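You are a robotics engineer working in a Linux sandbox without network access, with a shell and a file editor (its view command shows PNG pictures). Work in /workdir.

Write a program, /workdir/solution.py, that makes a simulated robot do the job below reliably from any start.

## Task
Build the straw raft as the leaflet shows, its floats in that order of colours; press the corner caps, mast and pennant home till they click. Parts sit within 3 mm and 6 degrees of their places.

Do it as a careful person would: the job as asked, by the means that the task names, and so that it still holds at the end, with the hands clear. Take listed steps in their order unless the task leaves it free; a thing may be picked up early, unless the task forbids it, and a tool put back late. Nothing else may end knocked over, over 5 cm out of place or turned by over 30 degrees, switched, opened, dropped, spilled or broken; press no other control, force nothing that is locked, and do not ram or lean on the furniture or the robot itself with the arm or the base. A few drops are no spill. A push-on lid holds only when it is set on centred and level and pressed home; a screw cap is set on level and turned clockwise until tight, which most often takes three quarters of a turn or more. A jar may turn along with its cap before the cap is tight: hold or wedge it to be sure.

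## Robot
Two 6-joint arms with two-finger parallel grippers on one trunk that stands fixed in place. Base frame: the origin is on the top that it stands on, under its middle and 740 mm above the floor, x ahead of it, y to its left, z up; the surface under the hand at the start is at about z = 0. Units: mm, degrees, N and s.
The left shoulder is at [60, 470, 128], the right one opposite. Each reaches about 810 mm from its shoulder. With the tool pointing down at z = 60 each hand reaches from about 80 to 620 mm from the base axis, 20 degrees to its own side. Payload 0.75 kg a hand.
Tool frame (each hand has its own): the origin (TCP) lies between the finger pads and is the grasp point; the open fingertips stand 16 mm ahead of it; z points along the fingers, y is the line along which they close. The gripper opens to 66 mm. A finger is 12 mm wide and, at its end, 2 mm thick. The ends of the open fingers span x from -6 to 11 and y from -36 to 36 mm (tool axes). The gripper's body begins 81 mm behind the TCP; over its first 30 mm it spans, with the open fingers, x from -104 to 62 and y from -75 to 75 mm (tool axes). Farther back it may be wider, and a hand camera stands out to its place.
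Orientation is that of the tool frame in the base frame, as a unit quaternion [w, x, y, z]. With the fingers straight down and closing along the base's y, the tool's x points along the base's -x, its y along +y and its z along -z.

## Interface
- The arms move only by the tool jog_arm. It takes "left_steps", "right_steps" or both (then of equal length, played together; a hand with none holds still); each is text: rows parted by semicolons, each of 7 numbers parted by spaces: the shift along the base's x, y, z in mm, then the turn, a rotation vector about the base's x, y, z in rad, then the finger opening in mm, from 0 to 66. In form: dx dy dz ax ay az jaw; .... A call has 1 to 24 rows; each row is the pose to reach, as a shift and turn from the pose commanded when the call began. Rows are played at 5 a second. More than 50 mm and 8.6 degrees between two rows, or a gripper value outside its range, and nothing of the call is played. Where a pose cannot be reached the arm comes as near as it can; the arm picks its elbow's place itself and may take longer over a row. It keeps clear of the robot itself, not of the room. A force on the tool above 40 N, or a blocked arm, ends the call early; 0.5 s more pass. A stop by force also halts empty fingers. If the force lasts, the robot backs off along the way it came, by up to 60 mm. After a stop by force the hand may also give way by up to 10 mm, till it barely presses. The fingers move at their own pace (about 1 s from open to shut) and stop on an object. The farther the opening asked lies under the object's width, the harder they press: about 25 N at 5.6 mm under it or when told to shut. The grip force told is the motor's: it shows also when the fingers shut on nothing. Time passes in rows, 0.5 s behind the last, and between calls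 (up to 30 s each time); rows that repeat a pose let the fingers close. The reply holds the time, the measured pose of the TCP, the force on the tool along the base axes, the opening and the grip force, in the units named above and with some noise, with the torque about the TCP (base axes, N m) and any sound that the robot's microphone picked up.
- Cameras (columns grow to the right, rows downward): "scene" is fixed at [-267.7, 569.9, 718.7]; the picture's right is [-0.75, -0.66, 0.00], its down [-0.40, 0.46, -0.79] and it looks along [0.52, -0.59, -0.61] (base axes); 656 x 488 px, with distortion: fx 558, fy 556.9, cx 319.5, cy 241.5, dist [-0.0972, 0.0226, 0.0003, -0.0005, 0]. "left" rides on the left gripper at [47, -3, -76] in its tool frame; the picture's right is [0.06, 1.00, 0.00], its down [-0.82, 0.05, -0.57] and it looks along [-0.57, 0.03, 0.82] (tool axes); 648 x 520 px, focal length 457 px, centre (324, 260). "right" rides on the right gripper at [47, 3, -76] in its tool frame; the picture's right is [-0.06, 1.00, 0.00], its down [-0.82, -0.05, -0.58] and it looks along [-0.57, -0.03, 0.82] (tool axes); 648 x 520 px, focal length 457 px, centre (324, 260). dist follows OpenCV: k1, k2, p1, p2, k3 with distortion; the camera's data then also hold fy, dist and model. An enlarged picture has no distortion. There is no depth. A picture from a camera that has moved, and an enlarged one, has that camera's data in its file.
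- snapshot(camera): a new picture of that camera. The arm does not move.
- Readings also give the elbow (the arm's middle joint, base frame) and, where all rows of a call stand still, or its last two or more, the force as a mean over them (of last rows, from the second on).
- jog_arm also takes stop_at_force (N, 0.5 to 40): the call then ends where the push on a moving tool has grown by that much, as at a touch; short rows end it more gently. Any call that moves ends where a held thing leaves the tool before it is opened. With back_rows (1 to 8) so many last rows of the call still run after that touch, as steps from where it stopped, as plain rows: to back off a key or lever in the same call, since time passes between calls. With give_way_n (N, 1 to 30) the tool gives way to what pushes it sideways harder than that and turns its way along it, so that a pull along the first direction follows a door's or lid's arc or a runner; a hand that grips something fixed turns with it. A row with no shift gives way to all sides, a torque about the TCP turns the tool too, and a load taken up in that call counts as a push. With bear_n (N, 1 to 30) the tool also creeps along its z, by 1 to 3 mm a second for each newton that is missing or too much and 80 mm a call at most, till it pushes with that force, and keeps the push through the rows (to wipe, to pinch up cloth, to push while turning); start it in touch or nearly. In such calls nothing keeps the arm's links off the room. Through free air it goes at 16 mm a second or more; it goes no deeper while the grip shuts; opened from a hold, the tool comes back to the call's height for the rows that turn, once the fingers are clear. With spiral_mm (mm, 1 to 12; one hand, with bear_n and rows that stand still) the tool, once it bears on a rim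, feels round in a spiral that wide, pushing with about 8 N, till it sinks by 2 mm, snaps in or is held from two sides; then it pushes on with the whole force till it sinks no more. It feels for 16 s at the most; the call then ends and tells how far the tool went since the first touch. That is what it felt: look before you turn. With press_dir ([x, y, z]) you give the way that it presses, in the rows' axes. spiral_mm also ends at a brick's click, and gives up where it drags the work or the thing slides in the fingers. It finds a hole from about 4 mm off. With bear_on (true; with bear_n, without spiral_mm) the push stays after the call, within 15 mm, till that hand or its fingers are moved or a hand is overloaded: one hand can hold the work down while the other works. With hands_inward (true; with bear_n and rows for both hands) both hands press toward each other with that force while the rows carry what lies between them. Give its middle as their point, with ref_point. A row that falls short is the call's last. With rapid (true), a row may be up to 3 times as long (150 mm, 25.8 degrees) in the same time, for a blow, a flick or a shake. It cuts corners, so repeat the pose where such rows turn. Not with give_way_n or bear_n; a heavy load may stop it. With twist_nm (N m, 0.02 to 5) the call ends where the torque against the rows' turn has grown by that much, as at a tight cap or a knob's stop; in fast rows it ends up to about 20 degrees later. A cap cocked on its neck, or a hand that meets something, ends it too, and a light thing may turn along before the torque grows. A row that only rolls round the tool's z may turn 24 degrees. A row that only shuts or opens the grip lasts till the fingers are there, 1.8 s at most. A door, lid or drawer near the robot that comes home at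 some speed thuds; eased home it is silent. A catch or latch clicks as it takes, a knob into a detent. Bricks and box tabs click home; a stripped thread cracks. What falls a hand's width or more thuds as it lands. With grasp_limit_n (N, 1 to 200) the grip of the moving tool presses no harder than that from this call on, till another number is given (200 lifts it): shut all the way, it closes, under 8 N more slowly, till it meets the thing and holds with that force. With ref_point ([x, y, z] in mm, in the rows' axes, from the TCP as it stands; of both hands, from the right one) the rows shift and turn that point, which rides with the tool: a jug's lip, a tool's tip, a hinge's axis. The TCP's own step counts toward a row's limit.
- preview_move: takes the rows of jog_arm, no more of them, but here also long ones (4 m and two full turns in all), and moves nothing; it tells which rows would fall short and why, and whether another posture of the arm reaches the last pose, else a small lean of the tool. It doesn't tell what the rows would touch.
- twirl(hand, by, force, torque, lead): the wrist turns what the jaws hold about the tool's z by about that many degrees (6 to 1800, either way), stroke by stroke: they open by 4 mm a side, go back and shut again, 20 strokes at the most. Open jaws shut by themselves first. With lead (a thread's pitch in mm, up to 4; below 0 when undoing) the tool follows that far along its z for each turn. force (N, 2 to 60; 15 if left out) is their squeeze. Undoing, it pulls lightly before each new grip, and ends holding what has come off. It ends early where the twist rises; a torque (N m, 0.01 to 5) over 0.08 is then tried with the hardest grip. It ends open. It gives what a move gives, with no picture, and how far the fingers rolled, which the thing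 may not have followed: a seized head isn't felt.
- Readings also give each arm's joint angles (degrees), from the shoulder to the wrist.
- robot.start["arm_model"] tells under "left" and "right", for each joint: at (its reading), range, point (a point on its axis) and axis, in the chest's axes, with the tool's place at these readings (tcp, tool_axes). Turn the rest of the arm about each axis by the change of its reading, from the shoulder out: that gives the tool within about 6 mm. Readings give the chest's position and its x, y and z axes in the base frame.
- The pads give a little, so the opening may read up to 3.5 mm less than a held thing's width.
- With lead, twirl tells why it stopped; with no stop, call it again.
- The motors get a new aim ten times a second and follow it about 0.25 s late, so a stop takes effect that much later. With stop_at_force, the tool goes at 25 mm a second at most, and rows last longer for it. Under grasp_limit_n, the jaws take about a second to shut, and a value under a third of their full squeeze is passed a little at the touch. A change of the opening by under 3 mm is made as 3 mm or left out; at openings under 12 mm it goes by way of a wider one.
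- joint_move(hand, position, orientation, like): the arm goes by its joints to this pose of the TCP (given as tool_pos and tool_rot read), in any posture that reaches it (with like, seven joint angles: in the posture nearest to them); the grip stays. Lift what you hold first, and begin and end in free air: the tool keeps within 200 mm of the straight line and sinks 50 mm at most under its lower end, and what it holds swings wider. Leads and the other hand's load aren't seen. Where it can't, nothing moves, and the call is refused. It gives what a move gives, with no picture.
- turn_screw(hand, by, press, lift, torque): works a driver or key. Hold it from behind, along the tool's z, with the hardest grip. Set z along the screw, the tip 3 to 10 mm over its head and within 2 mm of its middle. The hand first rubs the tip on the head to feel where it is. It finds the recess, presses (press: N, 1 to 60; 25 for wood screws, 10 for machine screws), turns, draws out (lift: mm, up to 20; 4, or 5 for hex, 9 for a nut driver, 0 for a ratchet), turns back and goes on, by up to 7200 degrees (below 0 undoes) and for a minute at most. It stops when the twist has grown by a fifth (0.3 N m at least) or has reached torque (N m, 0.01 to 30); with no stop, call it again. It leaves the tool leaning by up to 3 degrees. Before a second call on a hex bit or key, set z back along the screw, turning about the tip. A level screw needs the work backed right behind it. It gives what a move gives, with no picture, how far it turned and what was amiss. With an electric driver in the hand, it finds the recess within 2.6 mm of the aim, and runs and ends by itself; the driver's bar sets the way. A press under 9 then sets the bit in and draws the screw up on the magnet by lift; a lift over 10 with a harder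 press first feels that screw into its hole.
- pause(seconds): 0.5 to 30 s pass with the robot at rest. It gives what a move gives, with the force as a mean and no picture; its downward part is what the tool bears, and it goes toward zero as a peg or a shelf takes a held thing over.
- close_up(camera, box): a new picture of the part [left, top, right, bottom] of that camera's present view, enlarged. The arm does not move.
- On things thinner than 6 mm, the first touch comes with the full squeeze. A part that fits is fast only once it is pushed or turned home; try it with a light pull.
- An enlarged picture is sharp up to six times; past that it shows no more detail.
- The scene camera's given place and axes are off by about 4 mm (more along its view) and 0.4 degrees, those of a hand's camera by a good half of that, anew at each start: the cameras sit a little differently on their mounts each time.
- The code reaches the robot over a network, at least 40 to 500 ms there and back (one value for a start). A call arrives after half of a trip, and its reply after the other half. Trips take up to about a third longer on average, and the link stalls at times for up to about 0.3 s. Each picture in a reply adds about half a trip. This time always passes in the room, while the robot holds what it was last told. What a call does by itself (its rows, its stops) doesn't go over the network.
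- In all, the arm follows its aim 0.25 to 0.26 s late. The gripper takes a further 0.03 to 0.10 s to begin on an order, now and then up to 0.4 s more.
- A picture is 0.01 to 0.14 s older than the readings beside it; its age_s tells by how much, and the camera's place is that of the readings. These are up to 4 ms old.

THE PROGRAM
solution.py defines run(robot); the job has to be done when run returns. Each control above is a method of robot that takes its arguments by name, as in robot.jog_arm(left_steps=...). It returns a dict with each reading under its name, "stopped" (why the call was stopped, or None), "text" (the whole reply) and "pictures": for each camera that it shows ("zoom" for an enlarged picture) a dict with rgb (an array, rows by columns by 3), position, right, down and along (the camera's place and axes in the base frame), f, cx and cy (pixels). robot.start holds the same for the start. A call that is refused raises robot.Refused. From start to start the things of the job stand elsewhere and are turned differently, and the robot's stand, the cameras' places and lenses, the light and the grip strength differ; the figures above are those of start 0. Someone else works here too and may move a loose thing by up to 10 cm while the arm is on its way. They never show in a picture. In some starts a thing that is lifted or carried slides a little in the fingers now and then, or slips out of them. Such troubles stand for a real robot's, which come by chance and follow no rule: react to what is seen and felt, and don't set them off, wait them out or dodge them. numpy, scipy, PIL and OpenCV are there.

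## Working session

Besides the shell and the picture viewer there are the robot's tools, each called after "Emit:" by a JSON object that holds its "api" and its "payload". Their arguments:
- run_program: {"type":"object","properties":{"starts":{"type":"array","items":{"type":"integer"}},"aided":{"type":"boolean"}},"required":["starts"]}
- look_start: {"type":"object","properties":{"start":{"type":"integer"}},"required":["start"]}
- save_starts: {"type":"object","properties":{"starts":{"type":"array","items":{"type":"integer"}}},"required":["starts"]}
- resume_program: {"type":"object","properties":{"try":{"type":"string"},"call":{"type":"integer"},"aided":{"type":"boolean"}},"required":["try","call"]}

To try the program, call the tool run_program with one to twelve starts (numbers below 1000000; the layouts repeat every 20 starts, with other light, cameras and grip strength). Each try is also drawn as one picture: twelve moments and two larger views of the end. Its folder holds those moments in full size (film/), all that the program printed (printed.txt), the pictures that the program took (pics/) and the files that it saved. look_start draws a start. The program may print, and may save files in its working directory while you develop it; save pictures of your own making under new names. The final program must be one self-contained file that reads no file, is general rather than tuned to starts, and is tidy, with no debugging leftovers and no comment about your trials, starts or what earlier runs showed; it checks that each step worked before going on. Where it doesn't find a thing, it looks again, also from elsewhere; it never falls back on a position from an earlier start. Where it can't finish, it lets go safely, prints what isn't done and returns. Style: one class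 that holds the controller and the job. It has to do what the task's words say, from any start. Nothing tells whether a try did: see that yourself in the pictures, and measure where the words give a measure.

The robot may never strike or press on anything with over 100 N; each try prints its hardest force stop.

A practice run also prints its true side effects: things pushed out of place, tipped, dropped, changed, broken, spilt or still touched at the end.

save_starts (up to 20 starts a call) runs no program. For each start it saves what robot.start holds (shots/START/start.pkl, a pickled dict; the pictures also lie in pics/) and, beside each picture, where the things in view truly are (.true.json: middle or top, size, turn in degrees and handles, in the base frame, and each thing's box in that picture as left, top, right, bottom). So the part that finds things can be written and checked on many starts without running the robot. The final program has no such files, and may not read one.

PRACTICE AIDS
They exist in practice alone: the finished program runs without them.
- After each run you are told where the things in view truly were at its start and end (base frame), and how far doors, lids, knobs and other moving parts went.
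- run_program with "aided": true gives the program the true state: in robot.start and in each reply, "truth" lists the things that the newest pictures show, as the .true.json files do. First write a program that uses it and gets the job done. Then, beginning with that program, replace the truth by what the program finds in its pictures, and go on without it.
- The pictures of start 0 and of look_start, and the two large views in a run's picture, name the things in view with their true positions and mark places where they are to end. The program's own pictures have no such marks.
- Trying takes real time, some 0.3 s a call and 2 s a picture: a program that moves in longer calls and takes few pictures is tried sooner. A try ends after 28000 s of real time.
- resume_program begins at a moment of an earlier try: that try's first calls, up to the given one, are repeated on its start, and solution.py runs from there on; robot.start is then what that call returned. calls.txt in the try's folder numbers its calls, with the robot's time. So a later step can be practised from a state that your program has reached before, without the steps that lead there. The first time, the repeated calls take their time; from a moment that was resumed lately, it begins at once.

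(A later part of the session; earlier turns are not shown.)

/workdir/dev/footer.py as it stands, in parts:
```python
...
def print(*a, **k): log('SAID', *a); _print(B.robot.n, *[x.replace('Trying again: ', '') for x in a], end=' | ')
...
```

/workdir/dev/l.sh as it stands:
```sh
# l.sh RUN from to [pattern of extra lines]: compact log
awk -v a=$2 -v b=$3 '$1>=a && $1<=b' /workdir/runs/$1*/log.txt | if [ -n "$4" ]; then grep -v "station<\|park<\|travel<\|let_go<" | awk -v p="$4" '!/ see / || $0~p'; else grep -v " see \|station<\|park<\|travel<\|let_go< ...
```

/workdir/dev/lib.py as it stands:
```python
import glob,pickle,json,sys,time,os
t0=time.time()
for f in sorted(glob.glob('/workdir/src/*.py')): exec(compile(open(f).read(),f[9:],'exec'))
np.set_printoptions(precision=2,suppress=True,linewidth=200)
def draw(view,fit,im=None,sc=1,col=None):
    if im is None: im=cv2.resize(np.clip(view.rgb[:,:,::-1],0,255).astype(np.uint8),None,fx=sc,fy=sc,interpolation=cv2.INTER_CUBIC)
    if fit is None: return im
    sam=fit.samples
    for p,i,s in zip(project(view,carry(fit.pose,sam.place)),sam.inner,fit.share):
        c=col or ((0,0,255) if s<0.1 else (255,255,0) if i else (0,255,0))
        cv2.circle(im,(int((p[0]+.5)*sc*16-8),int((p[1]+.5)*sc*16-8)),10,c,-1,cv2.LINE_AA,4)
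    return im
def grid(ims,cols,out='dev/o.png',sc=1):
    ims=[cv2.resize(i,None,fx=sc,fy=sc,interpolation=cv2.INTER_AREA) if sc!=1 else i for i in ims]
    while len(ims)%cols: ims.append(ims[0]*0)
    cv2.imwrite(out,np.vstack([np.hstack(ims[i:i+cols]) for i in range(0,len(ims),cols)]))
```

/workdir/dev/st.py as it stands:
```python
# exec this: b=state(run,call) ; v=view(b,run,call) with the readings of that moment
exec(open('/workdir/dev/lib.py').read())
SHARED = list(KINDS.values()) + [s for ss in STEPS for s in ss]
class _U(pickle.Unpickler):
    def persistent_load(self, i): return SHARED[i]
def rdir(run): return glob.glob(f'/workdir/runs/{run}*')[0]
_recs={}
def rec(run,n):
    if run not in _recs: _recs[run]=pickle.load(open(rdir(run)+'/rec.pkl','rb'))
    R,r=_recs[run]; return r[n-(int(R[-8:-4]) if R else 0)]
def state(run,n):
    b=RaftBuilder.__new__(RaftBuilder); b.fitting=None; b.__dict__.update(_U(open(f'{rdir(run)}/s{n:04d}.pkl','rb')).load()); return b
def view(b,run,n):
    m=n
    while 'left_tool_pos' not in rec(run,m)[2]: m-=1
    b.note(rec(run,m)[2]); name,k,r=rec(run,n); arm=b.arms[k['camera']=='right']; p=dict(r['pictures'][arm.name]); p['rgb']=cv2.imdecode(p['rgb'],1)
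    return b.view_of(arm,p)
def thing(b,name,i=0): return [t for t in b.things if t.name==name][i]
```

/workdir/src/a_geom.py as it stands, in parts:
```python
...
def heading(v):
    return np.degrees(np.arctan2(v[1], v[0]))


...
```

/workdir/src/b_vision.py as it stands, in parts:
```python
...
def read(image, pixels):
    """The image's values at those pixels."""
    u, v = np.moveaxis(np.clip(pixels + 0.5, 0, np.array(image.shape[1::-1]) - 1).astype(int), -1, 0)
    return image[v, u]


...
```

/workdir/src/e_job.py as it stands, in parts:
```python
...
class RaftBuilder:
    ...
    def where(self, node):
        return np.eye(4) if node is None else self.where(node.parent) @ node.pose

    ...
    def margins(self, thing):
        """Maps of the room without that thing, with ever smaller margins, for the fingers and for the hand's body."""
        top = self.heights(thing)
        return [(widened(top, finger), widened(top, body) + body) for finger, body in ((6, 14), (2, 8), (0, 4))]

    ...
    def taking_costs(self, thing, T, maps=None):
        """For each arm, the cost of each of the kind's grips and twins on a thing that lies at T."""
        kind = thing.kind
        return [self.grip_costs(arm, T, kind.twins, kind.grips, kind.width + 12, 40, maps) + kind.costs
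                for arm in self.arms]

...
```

View /workdir/runs/019_start20/film.png

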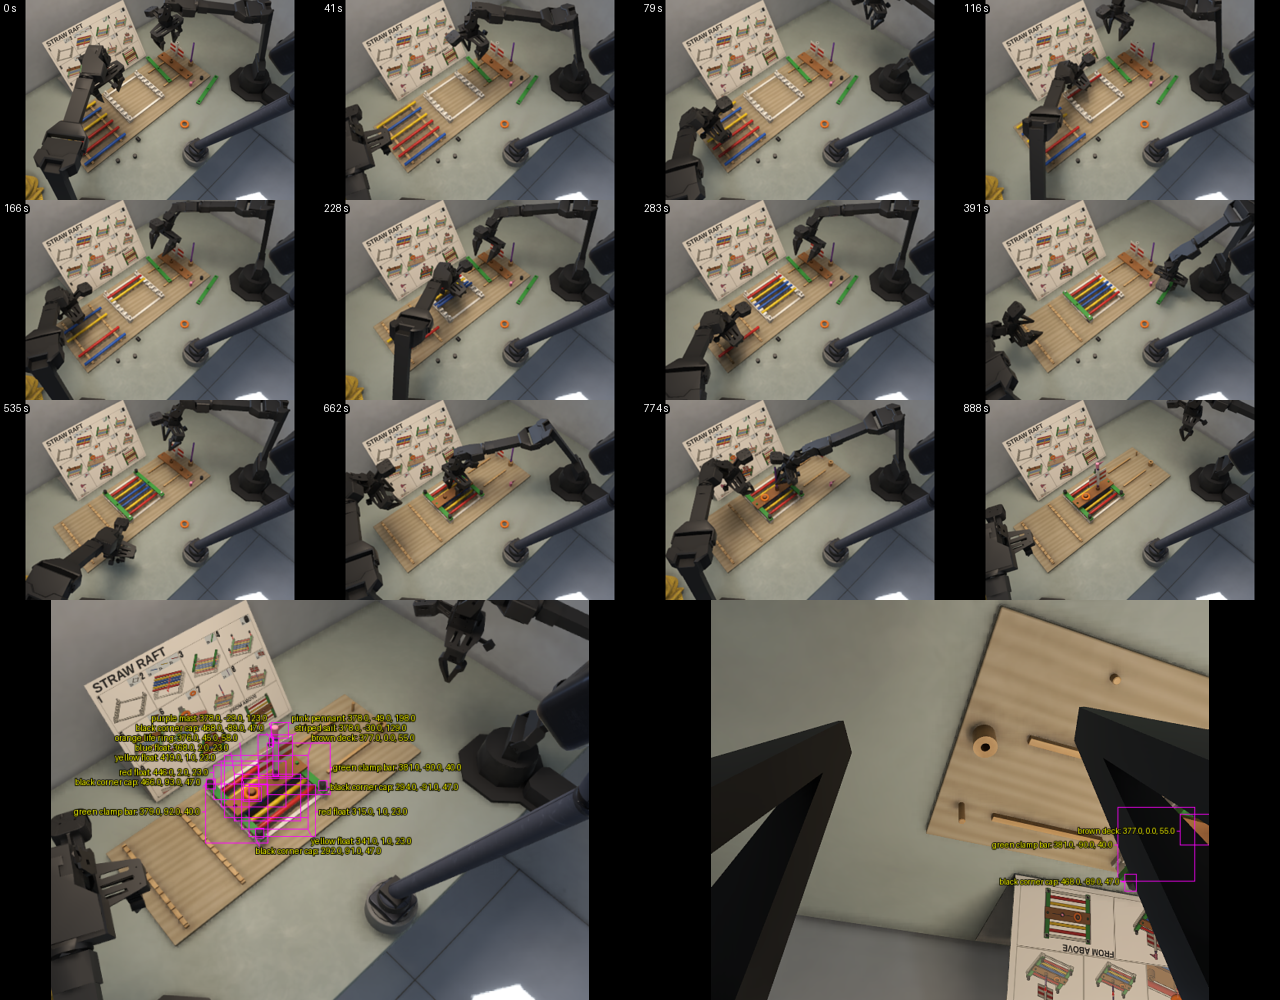

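```bash
cd /workdir && W=220 dev/l.sh 019_start20 595 750 "deck|bar|ring|mast" ; cat dev/g.py dev/z.py dev/tr.py
```

```text
595 see r595 bar n234 m0.95 d[ 0. 0.2 -0.1][-0. -0. -0.] sd0.8>[0.2 0.3 0.2][0.2 0.1 0.1]
595 see r595 bar n79 m0.89 d[-0.3 0. 0.1][-0. -0. 0.1] sd0.4>[0.1 0.1 0.2][0.2 0.1 0. ]
595 insert<561 right cap cap tcp[298 -91 116] lean2 w65.9 f[ 3 6 -3]
595 ADVANCE deck
597 see r597 deck n213 m1.00 d[ 0.3 -0.6 0.8][-1. 0.1 0.1] sd0.9>[0.2 0.1 0.5][0.3 0.2 0.1]
597 ends deck 0.47+0.20 0.34-0.20
607 ease 0: 55/3.7 36/2.0 27/0.8 19/0.8 16/0.2 13/0.6 12/0.4 9/0.6 6/0.7 4/0.1 0/0.4
609 pick<595 right deck tcp[ 394 -270 74] lean10 w44.7 f[ 2 1 -7]
612 see l612 bar n235 m0.94 d[-0.2 0.5 -0. ][ 0. -0. 0.1] sd0.9>[0.2 0.3 0.3][0.2 0.1 0.1]
612 see l612 bar n125 m0.94 d[-0.1 -0.1 0.3][0.1 0. 0. ] sd0.4>[0.2 0.3 0.2][0.1 0.1 0.1]
612 see l612 bar n235 m0.95 d[ 0. 0.1 -0.1][ 0. -0. -0.] sd0.3>[0.1 0.2 0.2][0.2 0.1 0.1]
612 see l612 bar n125 m0.95 d[-0. 0.1 0. ][0. 0. 0.] sd0.3>[0.2 0.3 0.2][0.2 0.1 0.1]
612 see l612 deck n348 m0.78 d[-0.7 0.5 0.3][-0.1 0.2 0. ] sd1.3>[0.8 0.1 0.5][0.5 0.1 0.1]
613 see r613 bar n46 m0.94 d[0. 0.1 0. ][0. 0. 0.] sd0.9>[0.8 0.3 0.3][0.2 0.1 0.1]
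613 see r613 bar n46 m0.97 d[-0. 0. 0.][0. 0. 0.] sd0.8>[0.8 0.3 0.4][0.2 0.2 0.1]
613 see r613 deck n205 m1.00 d[ 0.6 -0.3 -0.3][ 0. -0.1 0.1] sd0.8>[0.2 0.1 0.2][0.2 0.1 0. ]
621 ease 28: 41/0.9s1.3 36/3.9s0.8 36/2.2s0.8 35/0.8s0.8 35/0.5s0.8 33/0.8s0.8 30/0.5s0.6 30/0.2 28/1.3s0.8
622 see l622 bar n231 m0.96 d[-0. 0.1 -0. ][ 0. 0. -0.] sd1.0>[0.2 0.2 0.2][0.2 0.1 0.1]
622 see l622 bar n112 m0.93 d[-0.1 0.1 -0.2][0. 0. 0.] sd0.5>[0.2 0.3 0.2][0.2 0.1 0.2]
622 see l622 bar n231 m0.97 d[ 0. 0. -0.][0. 0. 0.] sd0.3>[0.1 0.2 0.2][0.2 0.1 0.1]
622 see l622 bar n112 m0.92 d[ 0. 0. -0.1][0.1 0. 0. ] sd0.3>[0.2 0.3 0.2][0.3 0.1 0.2]
622 see l622 deck n345 m0.99 d[-0.2 0. 0.2][-0. 0.2 0.2] sd0.6>[0.5 0.1 0.3][0.3 0.1 0.1]
630 ease 15: 28/1.2 25/0.9 24/0.3 20/0.8 20/0.4 19/0.5 18/0.3s0.7 17/1.6 13/1.0
636 ease 4: 13/1.0 11/0.8 9/0.5 7/1.1 7/0.9 6/0.1 4/1.4s0.7
637 ease 2: 4/1.4s0.7 2/1.4s0.8
641 see l641 bar n195 m0.93 d[ 0.1 -0.9 -0.1][ 0.1 0. -0.2] sd2.7>[0.2 0.2 0.2][0.2 0.1 0.2]
641 see l641 bar n181 m0.90 d[-0.5 -0. -0.2][0. 0. 0.1] sd0.5>[0.2 0.4 0.2][0.3 0.1 0.2]
641 see l641 bar n194 m0.96 d[ 0. 0.1 -0.1][ 0.1 0. -0. ] sd0.3>[0.1 0.2 0.2][0.3 0.2 0.2]
641 see l641 bar n182 m0.92 d[-0.1 0. -0.1][ 0.1 0. -0. ] sd0.4>[0.2 0.4 0.2][0.3 0.2 0.2]
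641 see l641 deck n374 m0.99 d[-1.6 -0.1 -1.2][-0.6 -0.9 -0.1] sd1.3>[0.9 0.1 0.7][0.6 0.2 0.1]
642 see r642 bar n148 m0.89 d[0.3 0.9 0.1][-0. -0. -0.2] sd0.9>[0.1 0.2 0.4][0.2 0.2 0.1]
642 see r642 bar n148 m0.88 d[-0. -0. 0.][-0. -0. -0.] sd0.3>[0.1 0.2 0.3][0.2 0.2 0.1]
642 see r642 deck n199 m1.00 d[ 1.7 -0.2 -1. ][-0.2 -0.2 -0.1] sd0.9>[0.2 0.1 0.3][0.3 0.1 0.1]
642 misfit deck [-0.9 0.4 -0. ] 0.5
642 insert<609 right deck deck tcp[385 -18 111] lean12 w65.7 f[10 12 -1]
642 ADVANCE ring
645 see l645 ring n96 m1.00 d[ 1.2 0.6 -1. ][-0.3 0.8 -0. ] sd0.9>[0.2 0.1 0.3][0.5 0.5 0. ]
657 ease 0: 45/7.1 30/1.7 23/0.3 18/0.9 16/2.1 15/2.8 12/0.8 9/0.6 9/0.4 8/1.0 5/0.4 2/0.9 -0/1.6
659 pick<642 left ring tcp[125 -74 53] lean9 w37.8 f[-1 -2 -6]
663 see r663 bar n146 m0.98 d[ 0.3 -0.1 -0. ][-0. -0.1 -0.1] sd0.9>[0.3 0.3 0.3][0.3 0.1 0.1]
663 see r663 bar n68 m1.00 d[ 0.2 0. -0. ][-0. 0.1 0. ] sd0.7>[0.1 0.2 0.4][0.2 0.1 0.1]
663 see r663 deck n289 m0.99 d[ 0.1 0.1 -0. ][-0. 0. 0.] sd0.4>[0.3 0.1 0.3][0.3 0.1 0.1]
663 see r663 deck n289 m0.99 d[0. 0. 0.][-0. 0. 0.] sd0.4>[0.3 0.1 0.3][0.3 0.2 0.1]
663 see r663 ring n87 m0.95 d[ 0.5 0.3 -0.4][ 0.8 -0.2 0. ] sd1.2>[0.7 0.1 0.7][0.7 0.6 0. ]
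664 see l664 bar n72 m0.92 d[-0.7 0.3 0.2][0. 0. 0.1] sd0.9>[0.3 0.4 0.3][0.2 0.1 0.2]
664 see l664 deck n141 m0.88 d[-0.7 0. 0.1][-0. -0.2 0. ] sd0.4>[0.1 0.1 0.3][0.2 0.1 0.1]
664 see l664 deck n141 m0.88 d[-0.1 -0. 0.1][0. 0.1 0. ] sd0.3>[0.1 0.1 0.3][0.2 0.2 0.1]
664 see l664 ring n89 m0.70 d[0.9 0.2 1.1][ 0.2 -0.2 0. ] sd0.7>[0.1 0.1 0.2][0.3 0.3 0. ]
677 ease 32: 55/4.3s0.9 49/2.9 49/1.9 49/0.8 49/1.0 46/0.4 43/0.6 42/0.3 41/0.7 38/0.3 36/0.5 36/0.4 33/0.2 32/0.3
678 see r678 bar n135 m0.93 d[-0.2 -0.2 -0. ][-0. -0. -0.1] sd0.8>[0.3 0.3 0.2][0.2 0.1 0.1]
678 see r678 bar n59 m1.00 d[-0.1 0. -0. ][-0. -0. 0.] sd0.5>[0.2 0.2 0.3][0.2 0.1 0.1]
678 see r678 deck n255 m1.00 d[-0. -0. 0.][-0. -0.1 -0.1] sd0.3>[0.2 0.1 0.3][0.2 0.2 0.1]
678 see r678 deck n255 m1.00 d[-0. 0. 0.][-0. -0. -0.] sd0.3>[0.3 0.1 0.3][0.2 0.2 0.1]
678 see r678 ring n87 m0.95 d[0.2 0.4 0.1][-0.1 -0.2 -0. ] sd0.6>[0.4 0.1 0.4][0.4 0.5 0. ]
684 ease 19: 32/0.1s0.8 27/0.4 26/0.7 25/1.0 22/1.1 21/0.9 19/0.3
689 ease 8: 19/0.3 18/0.8 14/0.6 12/0.4 10/0.5 7/0.4
691 ease 2: 7/0.4 5/0.2 2/0.2
695 see r695 bar n181 m0.94 d[ 0.6 -0.5 -0. ][-0. 0. 0.1] sd2.7>[0.2 0.3 0.2][0.2 0.1 0.2]
695 see r695 bar n55 m1.00 d[-0.1 -0. -0. ][-0. -0. 0.] sd0.6>[0.2 0.2 0.3][0.2 0.1 0.1]
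695 see r695 deck n292 m0.99 d[ 0.1 0. -0.1][-0. -0.2 0. ] sd0.3>[0.3 0.1 0.3][0.2 0.1 0.1]
695 see r695 deck n291 m1.00 d[ 0. -0. -0.][-0. -0.1 0. ] sd0.3>[0.3 0.1 0.3][0.3 0.2 0.1]
695 see r695 ring n68 m0.84 d[ 0.1 -0.1 -0.4][-0.4 -0.8 -0. ] sd1.3>[0.9 0.2 0.9][0.9 0.8 0. ]
696 see l696 bar n36 m1.00 d[-0.2 0. 0. ][ 0. -0. -0.1] sd0.8>[0.7 0.1 0.3][0.2 0.1 0.1]
696 see l696 bar n106 m0.88 d[-0.5 0. -0. ][ 0. 0. -0.] sd0.7>[0.1 0.2 0.2][0.2 0.1 0.1]
696 see l696 deck n296 m0.99 d[-0. -0. 0.1][ 0.1 0.1 -0.1] sd0.3>[0.1 0.1 0.2][0.2 0.1 0.1]
696 see l696 deck n294 m0.99 d[-0.1 -0.1 0.1][ 0.1 0. -0. ] sd0.3>[0.1 0.1 0.2][0.2 0.1 0.1]
696 see l696 ring n76 m0.96 d[-0.6 0.1 -0.9][0.2 1.5 0. ] sd0.9>[0.1 0.1 0.2][0.5 0.4 0. ]
696 misfit ring [0.3 0.1 0.7] 0.6
696 insert<659 left ring ring tcp[378 50 116] lean10 w65.7 f[ 0 -1 -7]
696 ADVANCE mast
699 see r699 mast n131 m0.94 d[ 1.2 -0. -0.3][-0. 0.3 -0. ] sd1.4>[0.4 0.2 0.1][0.3 0.5 0. ]
699 ends mast 0.55+0.00 0.44+0.00
710 ease 0: 64/2.4s1.6 42/3.4 29/1.5 22/0.3 18/1.5 14/1.1 11/1.3 8/2.2 6/2.3 5/1.0 3/0.1 1/1.0
712 pick<696 right mast tcp[ 340 -338 110] lean35 w6.5 f[ 3 2 -6]
716 see l716 bar n166 m0.94 d[-0.5 0.3 0. ][0. 0. 0.1] sd0.9>[0.2 0.4 0.3][0.2 0.1 0.1]
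716 see l716 deck n276 m0.99 d[-0.2 -0.1 0.1][-0. 0. 0.1] sd0.4>[0.3 0.1 0.3][0.2 0.1 0.1]
716 see l716 deck n276 m0.99 d[-0.1 0. 0.1][-0.1 0.1 -0. ] sd0.3>[0.3 0.1 0.3][0.2 0.1 0.1]
716 see l716 mast n136 m0.91 d[-1.2 -2.1 0.4][ 0.8 -0.2 -0. ] sd2.0>[0.3 0.4 0.1][0.5 0.4 0. ]
717 see r717 bar n34 m0.80 d[-0.3 -0.1 0. ][-0. -0. -0.2] sd0.9>[0.8 0.4 0.3][0.2 0.1 0.2]
717 see r717 mast n93 m0.79 d[1.7 2.4 0.5][-1.9 1.4 0. ] sd0.5>[0.3 0.2 0.2][0.1 0.2 0. ]
722 ease 32: 38/4.3s2.1 36/3.3 36/1.5 35/0.7 34/0.8 32/0.2
723 see l723 bar n158 m0.94 d[-0.3 -0.5 -0. ][ 0. -0. 0.1] sd1.0>[0.2 0.3 0.2][0.2 0.1 0.1]
723 see l723 deck n271 m0.99 d[ 0.1 -0.1 0.1][-0. 0.1 0. ] sd0.3>[0.3 0.1 0.2][0.2 0.1 0.1]
723 see l723 deck n271 m0.99 d[0.1 0. 0.1][ 0. 0.1 -0. ] sd0.3>[0.3 0.1 0.3][0.2 0.1 0.1]
723 see l723 mast n137 m0.91 d[-0. -0.4 -0.1][-0.2 0.5 0. ] sd0.7>[0.2 0.3 0.1][0.4 0.3 0. ]
733 ease 19: 32/1.1 32/0.5 31/0.1 31/0.5 29/0.5 27/0.4 27/0.3 24/0.2 22/0.5 20/0.3 18/0.5
738 ease 8: 18/0.5 15/0.6 14/0.5F8 14/1.1s0.7F9 14/1.8s1.1F11 7/0.3s0.7
739 ease 2: 7/0.3s0.7 3/0.8
743 !! heard: snap
744 press 105.8F4 104.6F9 104.4F12 104.3F16 103.3F18 103.6F2
748 see l748 bar n164 m0.92 d[ 0.4 -0.4 -0. ][0. 0. 0.1] sd2.7>[0.2 0.3 0.2][0.2 0.1 0.2]
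748 see l748 deck n251 m0.99 d[ 0.4 -1.3 0.1][-0. 0. 0.3] sd0.4>[0.3 0.1 0.3][0.2 0.1 0.1]
748 MISS l748 frame n299 m0.42
748 see l748 deck n250 m0.99 d[ 0.1 -0. 0.2][-0. -0.1 -0. ] sd0.4>[0.3 0.1 0.3][0.2 0.1 0.1]
748 see l748 mast n141 m0.88 d[0.3 0.5 0.1][-0.5 1.3 -0. ] sd2.3>[0.8 1.1 0.4][1. 0.7 0. ]
749 see r749 bar n149 m0.94 d[-1.4 0.3 -0. ][-0. -0. -0.4] sd0.9>[0.2 0.4 0.3][0.2 0.1 0.1]
749 see r749 deck n202 m0.99 d[ 1.3 -0.5 -0.7][-0. -0.2 0.2] sd0.5>[0.3 0.1 0.2][0.2 0.1 0.1]
749 see r749 deck n201 m0.99 d[ 0.2 -0. 0. ][0. 0. 0.] sd0.3>[0.3 0.1 0.2][0.2 0.1 0.1]
749 see r749 mast n135 m0.92 d[ 0.6 0.3 -0.2][-0.4 0.3 0. ] sd1.1>[0.2 0.1 0.1][0.1 0.2 0. ]
749 insert<712 right mast mast tcp[364 -59 146] lean38 w65.9 f[ 8 9 -2]
749 ADVANCE sail
# g.py run cols scale n1 n2 ...  -> dev/o.png
import sys,cv2,numpy as np,glob
r=glob.glob(f'/workdir/runs/{sys.argv[1]}*')[0]; cols=int(sys.argv[2]); sc=float(sys.argv[3])
ims=[cv2.resize(cv2.resize(cv2.imread(f'{r}/v{int(n):04d}.jpg'),(648,520)),None,fx=sc,fy=sc,interpolation=cv2.INTER_AREA if sc<1 else cv2.INTER_CUBIC) for n in sys.argv[4:]]
while len(ims)%cols: ims.append(ims[0]*0)
cv2.imwrite('/workdir/dev/o.png',np.vstack([np.hstack(ims[i:i+cols]) for i in range(0,len(ims),cols)]))
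# z.py run cols  n:x:y:half ...  crops of overlays -> dev/o.png
import sys,cv2,numpy as np,glob
r=glob.glob(f'/workdir/runs/{sys.argv[1]}*')[0]; cols=int(sys.argv[2]); ims=[]
for a in sys.argv[3:]:
    n,x,y,h=map(int,a.split(':')); im=cv2.imread(f'{r}/v{n:04d}.jpg'); ims.append(cv2.resize(cv2.getRectSubPix(im,(2*h,2*h),(x,y)),(480,480),interpolation=cv2.INTER_CUBIC))
while len(ims)%cols: ims.append(ims[0]*0)
cv2.imwrite('/workdir/dev/o.png',np.vstack([np.hstack(ims[i:i+cols]) for i in range(0,len(ims),cols)]))
import pickle,sys,glob
R,rec=pickle.load(open(glob.glob(f'/workdir/runs/{sys.argv[1]}*')[0]+'/rec.pkl','rb')); o=int(R[-8:-4]) if R else 0
for a in sys.argv[2:]:
    a,b=map(int,a.split('-'))
    for n in range(a,b+1):
        name,k,r=rec[n-o]
        for h in('left','right'):
            if h+'_steps' in k:
                rows=k[h+'_steps'].split(';'); l=[round(float(x),1) for x in rows[-1].split()]
                print(n,h[0],len(rows),l[:3],'rot' if any(float(x) for x in rows[-1].split()[3:6]) else '',{a:b for a,b in k.items() if 'steps' not in a} or '',r[h+'_tool_pos'],r[h+'_force'],r[h+'_gripper_width'],r.get('heard') or '')
```

```bash
cd /workdir && python3 dev/tr.py 019_start20 833-846 738-746 439-446; W=220 dev/l.sh 019_start20 749 850 "deck|mast|sail|penn" | tail -32
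```

```text
833 r 1 [-2.0, 1.7, -2.5]   [378.7, -32.6, 223.0] [12.5, 15.0, 4.5] 12.8 
834 r 1 [-0.2, 0.2, -2.5]   [378.9, -32.3, 220.9] [13.9, 13.8, 5.8] 12.8 
835 r 1 [-0.0, -0.1, -2.5]   [377.3, -32.5, 217.5] [14.0, 14.9, 5.5] 12.8 
836 r 1 [0.2, 0.3, -2.5]   [377.5, -32.2, 217.2] [11.0, 12.1, 4.6] 12.8 
837 r 1 [0.1, 0.2, -2.5]   [377.5, -32.1, 212.7] [12.6, 14.4, 4.5] 12.8 
838 r 1 [-0.0, -0.2, -5.0]   [377.1, -32.3, 212.6] [8.4, 8.3, 2.5] 12.8 
839 r 1 [-0.0, -0.2, -5.0]   [377.1, -32.5, 212.5] [10.5, 12.1, 8.9] 12.8 
840 r 1 [-0.0, -0.2, -5.0]   [376.8, -32.8, 212.1] [10.1, 10.6, 10.3] 12.8 
841 r 1 [-0.0, -0.2, -5.0]   [376.8, -32.8, 211.7] [8.3, 8.6, 13.8] 12.8 
842 r 1 [-0.0, -0.2, -5.0]   [377.3, -32.7, 210.8] [5.9, 7.3, 14.3] 12.8 snap
843 r 2 [0.1, 0.9, 22.9]   [374.9, -34.8, 221.1] [-9.1, -11.1, -5.4] 12.8 
844 r 2 [0.0, 0.0, 0.0]   [374.7, -35.0, 221.1] [-8.7, -9.5, -5.8] 21.8 
845 r 3 [2.3, -21.4, 55.0] rot  [378.9, -51.8, 268.2] [-2.1, -2.3, -5.4] 21.8 
846 r 3 [0.0, 0.0, 0.0]   [378.3, -51.7, 269.9] [-0.3, 0.5, -2.6] 65.7 
738 r 1 [-0.7, -0.3, -2.5]   [380.3, -27.5, 109.9] [1.1, 0.3, 3.7] 6.7 
739 r 1 [0.1, 0.1, -3.0]   [379.9, -27.8, 105.8] [1.3, 0.5, 4.5] 6.7 
740 r 1 [-1.0, -1.1, -5.0]   [380.3, -27.3, 104.6] [2.4, 1.8, 9.2] 6.7 
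741 r 1 [-1.0, -1.1, -5.0]   [380.7, -27.0, 104.4] [2.2, 2.3, 12.5] 6.7 
742 r 1 [-1.0, -1.1, -5.0]   [380.6, -27.1, 104.3] [1.8, 1.1, 15.7] 6.7 
743 r 1 [-1.0, -1.1, -5.0]   [380.6, -27.4, 103.3] [-0.1, -1.1, 18.4] 6.7 snap
744 r 2 [3.3, 3.9, 17.5]   [379.8, -28.7, 103.6] [-3.6, -5.8, 1.6] 6.7 
745 r 2 [0.0, 0.0, 0.0]   [378.2, -29.5, 100.5] [-5.0, -6.8, 0.2] 16.8 
746 r 3 [-14.2, -30.7, 59.1] rot  [363.6, -54.3, 150.1] [7.0, 9.2, -2.7] 16.8 
439 l 1 [-0.2, 0.2, -2.5]   [467.2, 84.2, 65.7] [3.8, -3.5, 3.9] 14.7 
440 l 1 [-1.0, 1.0, -5.0]   [467.6, 83.7, 64.4] [6.4, -6.4, 10.7] 14.7 
441 l 1 [-1.0, 1.0, -5.0]   [467.4, 83.8, 64.3] [5.6, -5.1, 13.1] 14.7 
442 l 1 [-1.0, 1.0, -5.0]   [467.4, 83.7, 64.2] [3.2, -3.8, 15.2] 14.7 
443 l 1 [-1.0, 1.0, -5.0]   [467.4, 83.5, 64.1] [2.8, -2.3, 18.2] 14.7 
444 l 1 [-1.0, 1.0, -5.0]   [466.8, 83.9, 63.2] [4.0, -4.0, 19.8] 14.7 snap
445 l 2 [4.7, -4.4, 22.3]   [465.3, 85.7, 63.4] [-9.5, 9.9, 0.0] 14.7 
446 l 2 [0.0, 0.0, 0.0]   [465.2, 86.0, 61.4] [-10.3, 10.5, -1.1] 23.7 
802 see l802 deck n278 m0.92 d[-0. 0.2 0.1][ 0.1 -0. -0.1] sd0.3>[0.2 0.1 0.2][0.2 0.1 0.1]
802 see l802 mast n49 m0.94 d[ 0.3 0.2 -0.1][-0.1 0. -0. ] sd0.5>[0.1 0.4 0.5][0.2 0.1 0. ]
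802 see l802 sail n349 m0.68 d[ 0.7 -0.6 -0.3][ 1.7 1.5 -1.7] sd1.7>[0.7 0.5 1. ][0.3 0.3 0.2]
803 see r803 mast n38 m0.96 d[ 0.3 -0. 0.5][-0.1 0.1 0. ] sd0.6>[0.4 0.3 0.2][0.2 0.2 0. ]
803 see r803 sail n156 m0.86 d[-0.1 -0.1 -0.1][-0.3 0.4 -0.3] sd1.0>[0.3 0.1 0.2][0.1 0.2 0.1]
803 misfit sail [0.5 0.5 0.8] 1.1
803 insert<764 right sail sail tcp[359 -68 217] lean42 w65.9 f[6 7 0]
803 ADVANCE pennant
806 see r806 pennant n123 m1.00 d[-0. 0.5 -0.3][-0.2 -0. 0.1] sd0.9>[0.1 0.1 0.7][0.4 0.4 0.2]
816 ease 0: 62/2.1s1.1 38/3.3 27/0.6 21/0.2 16/0.8 13/0.4 11/0.1 9/0.8 6/0.7 4/1.1 0/1.1
818 pick<803 right pennant tcp[ 254 -249 77] lean19 w12.8 f[ 1 1 -8]
821 see l821 deck n101 m0.98 d[-0.1 -0.2 0. ][ 0. -0. -0.] sd0.3>[0.2 0.1 0.3][0.2 0.1 0.1]
821 see l821 mast n44 m0.86 d[-0.3 -0. 0.1][ 0.1 -0.1 -0. ] sd0.4>[0.2 0.3 0.3][0.2 0.1 0. ]
821 see l821 pennant n105 m0.84 d[-0.5 0.5 0.4][ 0.9 -0.2 1.9] sd1.5>[0.8 0.2 0.7][0.5 0.4 0.3]
822 see r822 deck n155 m0.90 d[ 0.7 -0.3 -0.5][-0. 0. 0.1] sd0.4>[0.1 0.1 0.3][0.2 0.1 0.1]
822 see r822 pennant n106 m0.96 d[ 0.6 0. -0.3][-0.1 0.2 0.1] sd0.8>[0.1 0.1 0.3][0.4 0.2 0.1]
825 ease 28: 38/4.4s1.5 35/1.4F7 31/1.7 28/0.7
826 see l826 deck n101 m0.98 d[-0. 0. 0.][ 0. 0. -0.] sd0.3>[0.2 0.1 0.3][0.2 0.1 0.1]
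826 see l826 mast n44 m0.82 d[ 0. 0.1 -0.1][0. 0.1 0. ] sd0.4>[0.2 0.3 0.4][0.2 0.1 0. ]
826 see l826 pennant n93 m0.78 d[0. 0.2 0.5][0.1 0.2 0.1] sd0.6>[0.4 0.1 0.4][0.3 0.4 0.4]
832 ease 15: 29/0.4 28/0.6 25/1.0 24/0.2 21/0.4 18/0.4 15/1.1
837 ease 4: 15/1.1 12/0.7 10/0.6 7/1.1 6/0.8 2/0.9
837 ease 2: 2/0.9
842 !! heard: snap
843 press 212.7F4 212.6F2 212.5F9 212.1F10 211.7F14 210.8F14 221.1F-5
847 see l847 deck n99 m0.87 d[-0. -0.3 -0. ][0. 0. 0.1] sd0.3>[0.2 0.1 0.2][0.2 0.1 0.1]
847 MISS l847 mast n23 m0.50
847 see l847 pennant n137 m0.91 d[ 1. 0.6 -0.8][-0.5 0.8 -0.1] sd1.3>[0.9 0.2 0.9][0.5 0.7 0.4]
848 see r848 deck n120 m0.70 d[-0. -0.7 -0. ][0. 0. 0.3] sd0.3>[0.1 0.1 0.3][0.2 0.1 0.1]
848 see r848 pennant n119 m0.95 d[ 5.5 1.4 -5.2][-0.5 1.7 0.4] sd0.9>[0.1 0.1 0.4][0.3 0.4 0.2]
848 insert<818 right pennant pennant tcp[381 -56 265] lean20 w65.7 f[ 0 0 -3]
850 SAID The raft is built.
```

```bash
cd /workdir && grep FOUND runs/019_start30/log.txt | cut -c1-120; ls runs/019_start30/*.pkl | tail -3; cat > /tmp/t.py <<'E'
exec(open('/workdir/dev/st.py').read())
b=state('019_start30',411)
for t in b.things[:3]+[t for t in b.things if t.name=='cap']: print(t.name,t.known,t.sure,b.where(t)[:3,3].round(1),b.where(t)[:3,2].round(2),heading(b.where(t)[:3,0]).round(1))
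for t in b.things:
    if t.name=='cap':
        maps=b.margins(t)
        print([c.min().round(1) for c in b.taking_costs(t,b.where(t),maps)],[c.min().round(1) for c in b.taking_costs(t,b.where(t),None)])
E
python3 /tmp/t.py; python3 dev/g.py 019_start30 3 0.66 $(ls runs/019_start30/v00[0-3]*.jpg | sed 's/.*v0*//; s/.jpg//' | grep . | head -9)
```

```text
  3     5  FOUND red float [302.5 250.   22.5] x[-0. -1. -0.] z[-0. -0.  1.]
  3     5  FOUND red float [345.4 250.1  22.7] x[-0. -1.  0.] z[0. 0. 1.]
  3     5  FOUND bar [ 380.1 -156.8   25.6] x[ 1. -0.  0.] z[-0.  0.  1.]
  4     5  FOUND cap [203.4  59.6   8.5] x[-0.8  0.6  0. ] z[ 0. -0.  1.]
  5     5  FOUND cap [508.   32.8   7.9] x[ 0. -0. -1.] z[ 1.  -0.3  0. ]
  5     5  FOUND ring [118.3 -65.9   5.2] x[-0.9 -0.5 -0. ] z[-0. -0.  1.]
  7    18  FOUND bar [ 380.9 -206.8   25.4] x[ 1. -0. -0.] z[0. 0. 1.]
  8    18  FOUND cap [ 202.8 -222.3    8.6] x[ 1.  0. -0.] z[0. 0. 1.]
  8    18  FOUND mast [ 333.4 -335.4   83.6] x[0.5 0.8 0. ] z[ 0. -0.  1.]
  8    18  FOUND sail [ 427.9 -332.8   53.6] x[ 1. -0. -0.] z[-0. -0.  1.]
 12    31  FOUND yellow float [475.1 251.6  20.8] x[ 0. -1. -0.] z[-0. -0.  1.]
 13    31  FOUND cap [508.   36.5   7.7] x[-0. -0. -1.] z[ 0.9  0.4 -0. ]
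 15    37  FOUND blue float [255.  262.7  15.9] x[-0. -1. -0.] z[-0. -0.  1.]
 15    37  FOUND blue float [431.8 258.6  15.8] x[-0. -1. -0.] z[-0. -0.  1.]
 15    37  FOUND yellow float [387.1 249.8  22.4] x[ 0.  1. -0.] z[0. 0. 1.]
 19    42 FOUND cap [191.9 206.3   8.5] x[ 0.8  0.6 -0. ] z[ 0. -0.  1.]
 21    48 FOUND deck [ 192.6 -312.3   19.8] x[-1.   0.  -0.1] z[-0.1 -0.   1. ]
 23    52 FOUND pennant [ 245.8 -251.2   20.4] x[-0. -1. -0.] z[-0. -0.  1.]
 31    61 FOUND pennant [ 245.4 -251.1   20.4] x[-0. -1.  0.] z[-0.  0.  1.]
runs/019_start30/s0307.pkl
runs/019_start30/s0365.pkl
runs/019_start30/s0411.pkl
frame True False [379.4   1.4   8.8] [ 0. -0.  1.] -1.4
board True False [379.7  -0.1   8.5] [-0. -0.  1.] -1.1
leaflet True False [532.4  -6.4   5.6] [ 0.01 -0.    1.  ] -1.7
cap True True [202.8  59.9   0.5] [ 0.01 -0.    1.  ] 140.4
cap True True [ 202.4 -221.8    0.2] [ 0. -0.  1.] 2.4
cap True True [498.5  32.2   8.9] [0.84 0.54 0.05] 30.2
cap True True [191.3 205.7   0.1] [ 0.   -0.01  1.  ] 34.5
[np.float64(0.0), np.float64(0.1)] [np.float64(0.0), np.float64(0.1)]
[np.float64(4.2), np.float64(0.0)] [np.float64(2.7), np.float64(0.0)]
[np.float64(inf), np.float64(inf)] [np.float64(4.5), np.float64(1.8)]
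[np.float64(0.0), np.float64(1.9)] [np.float64(0.0), np.float64(1.9)]
```

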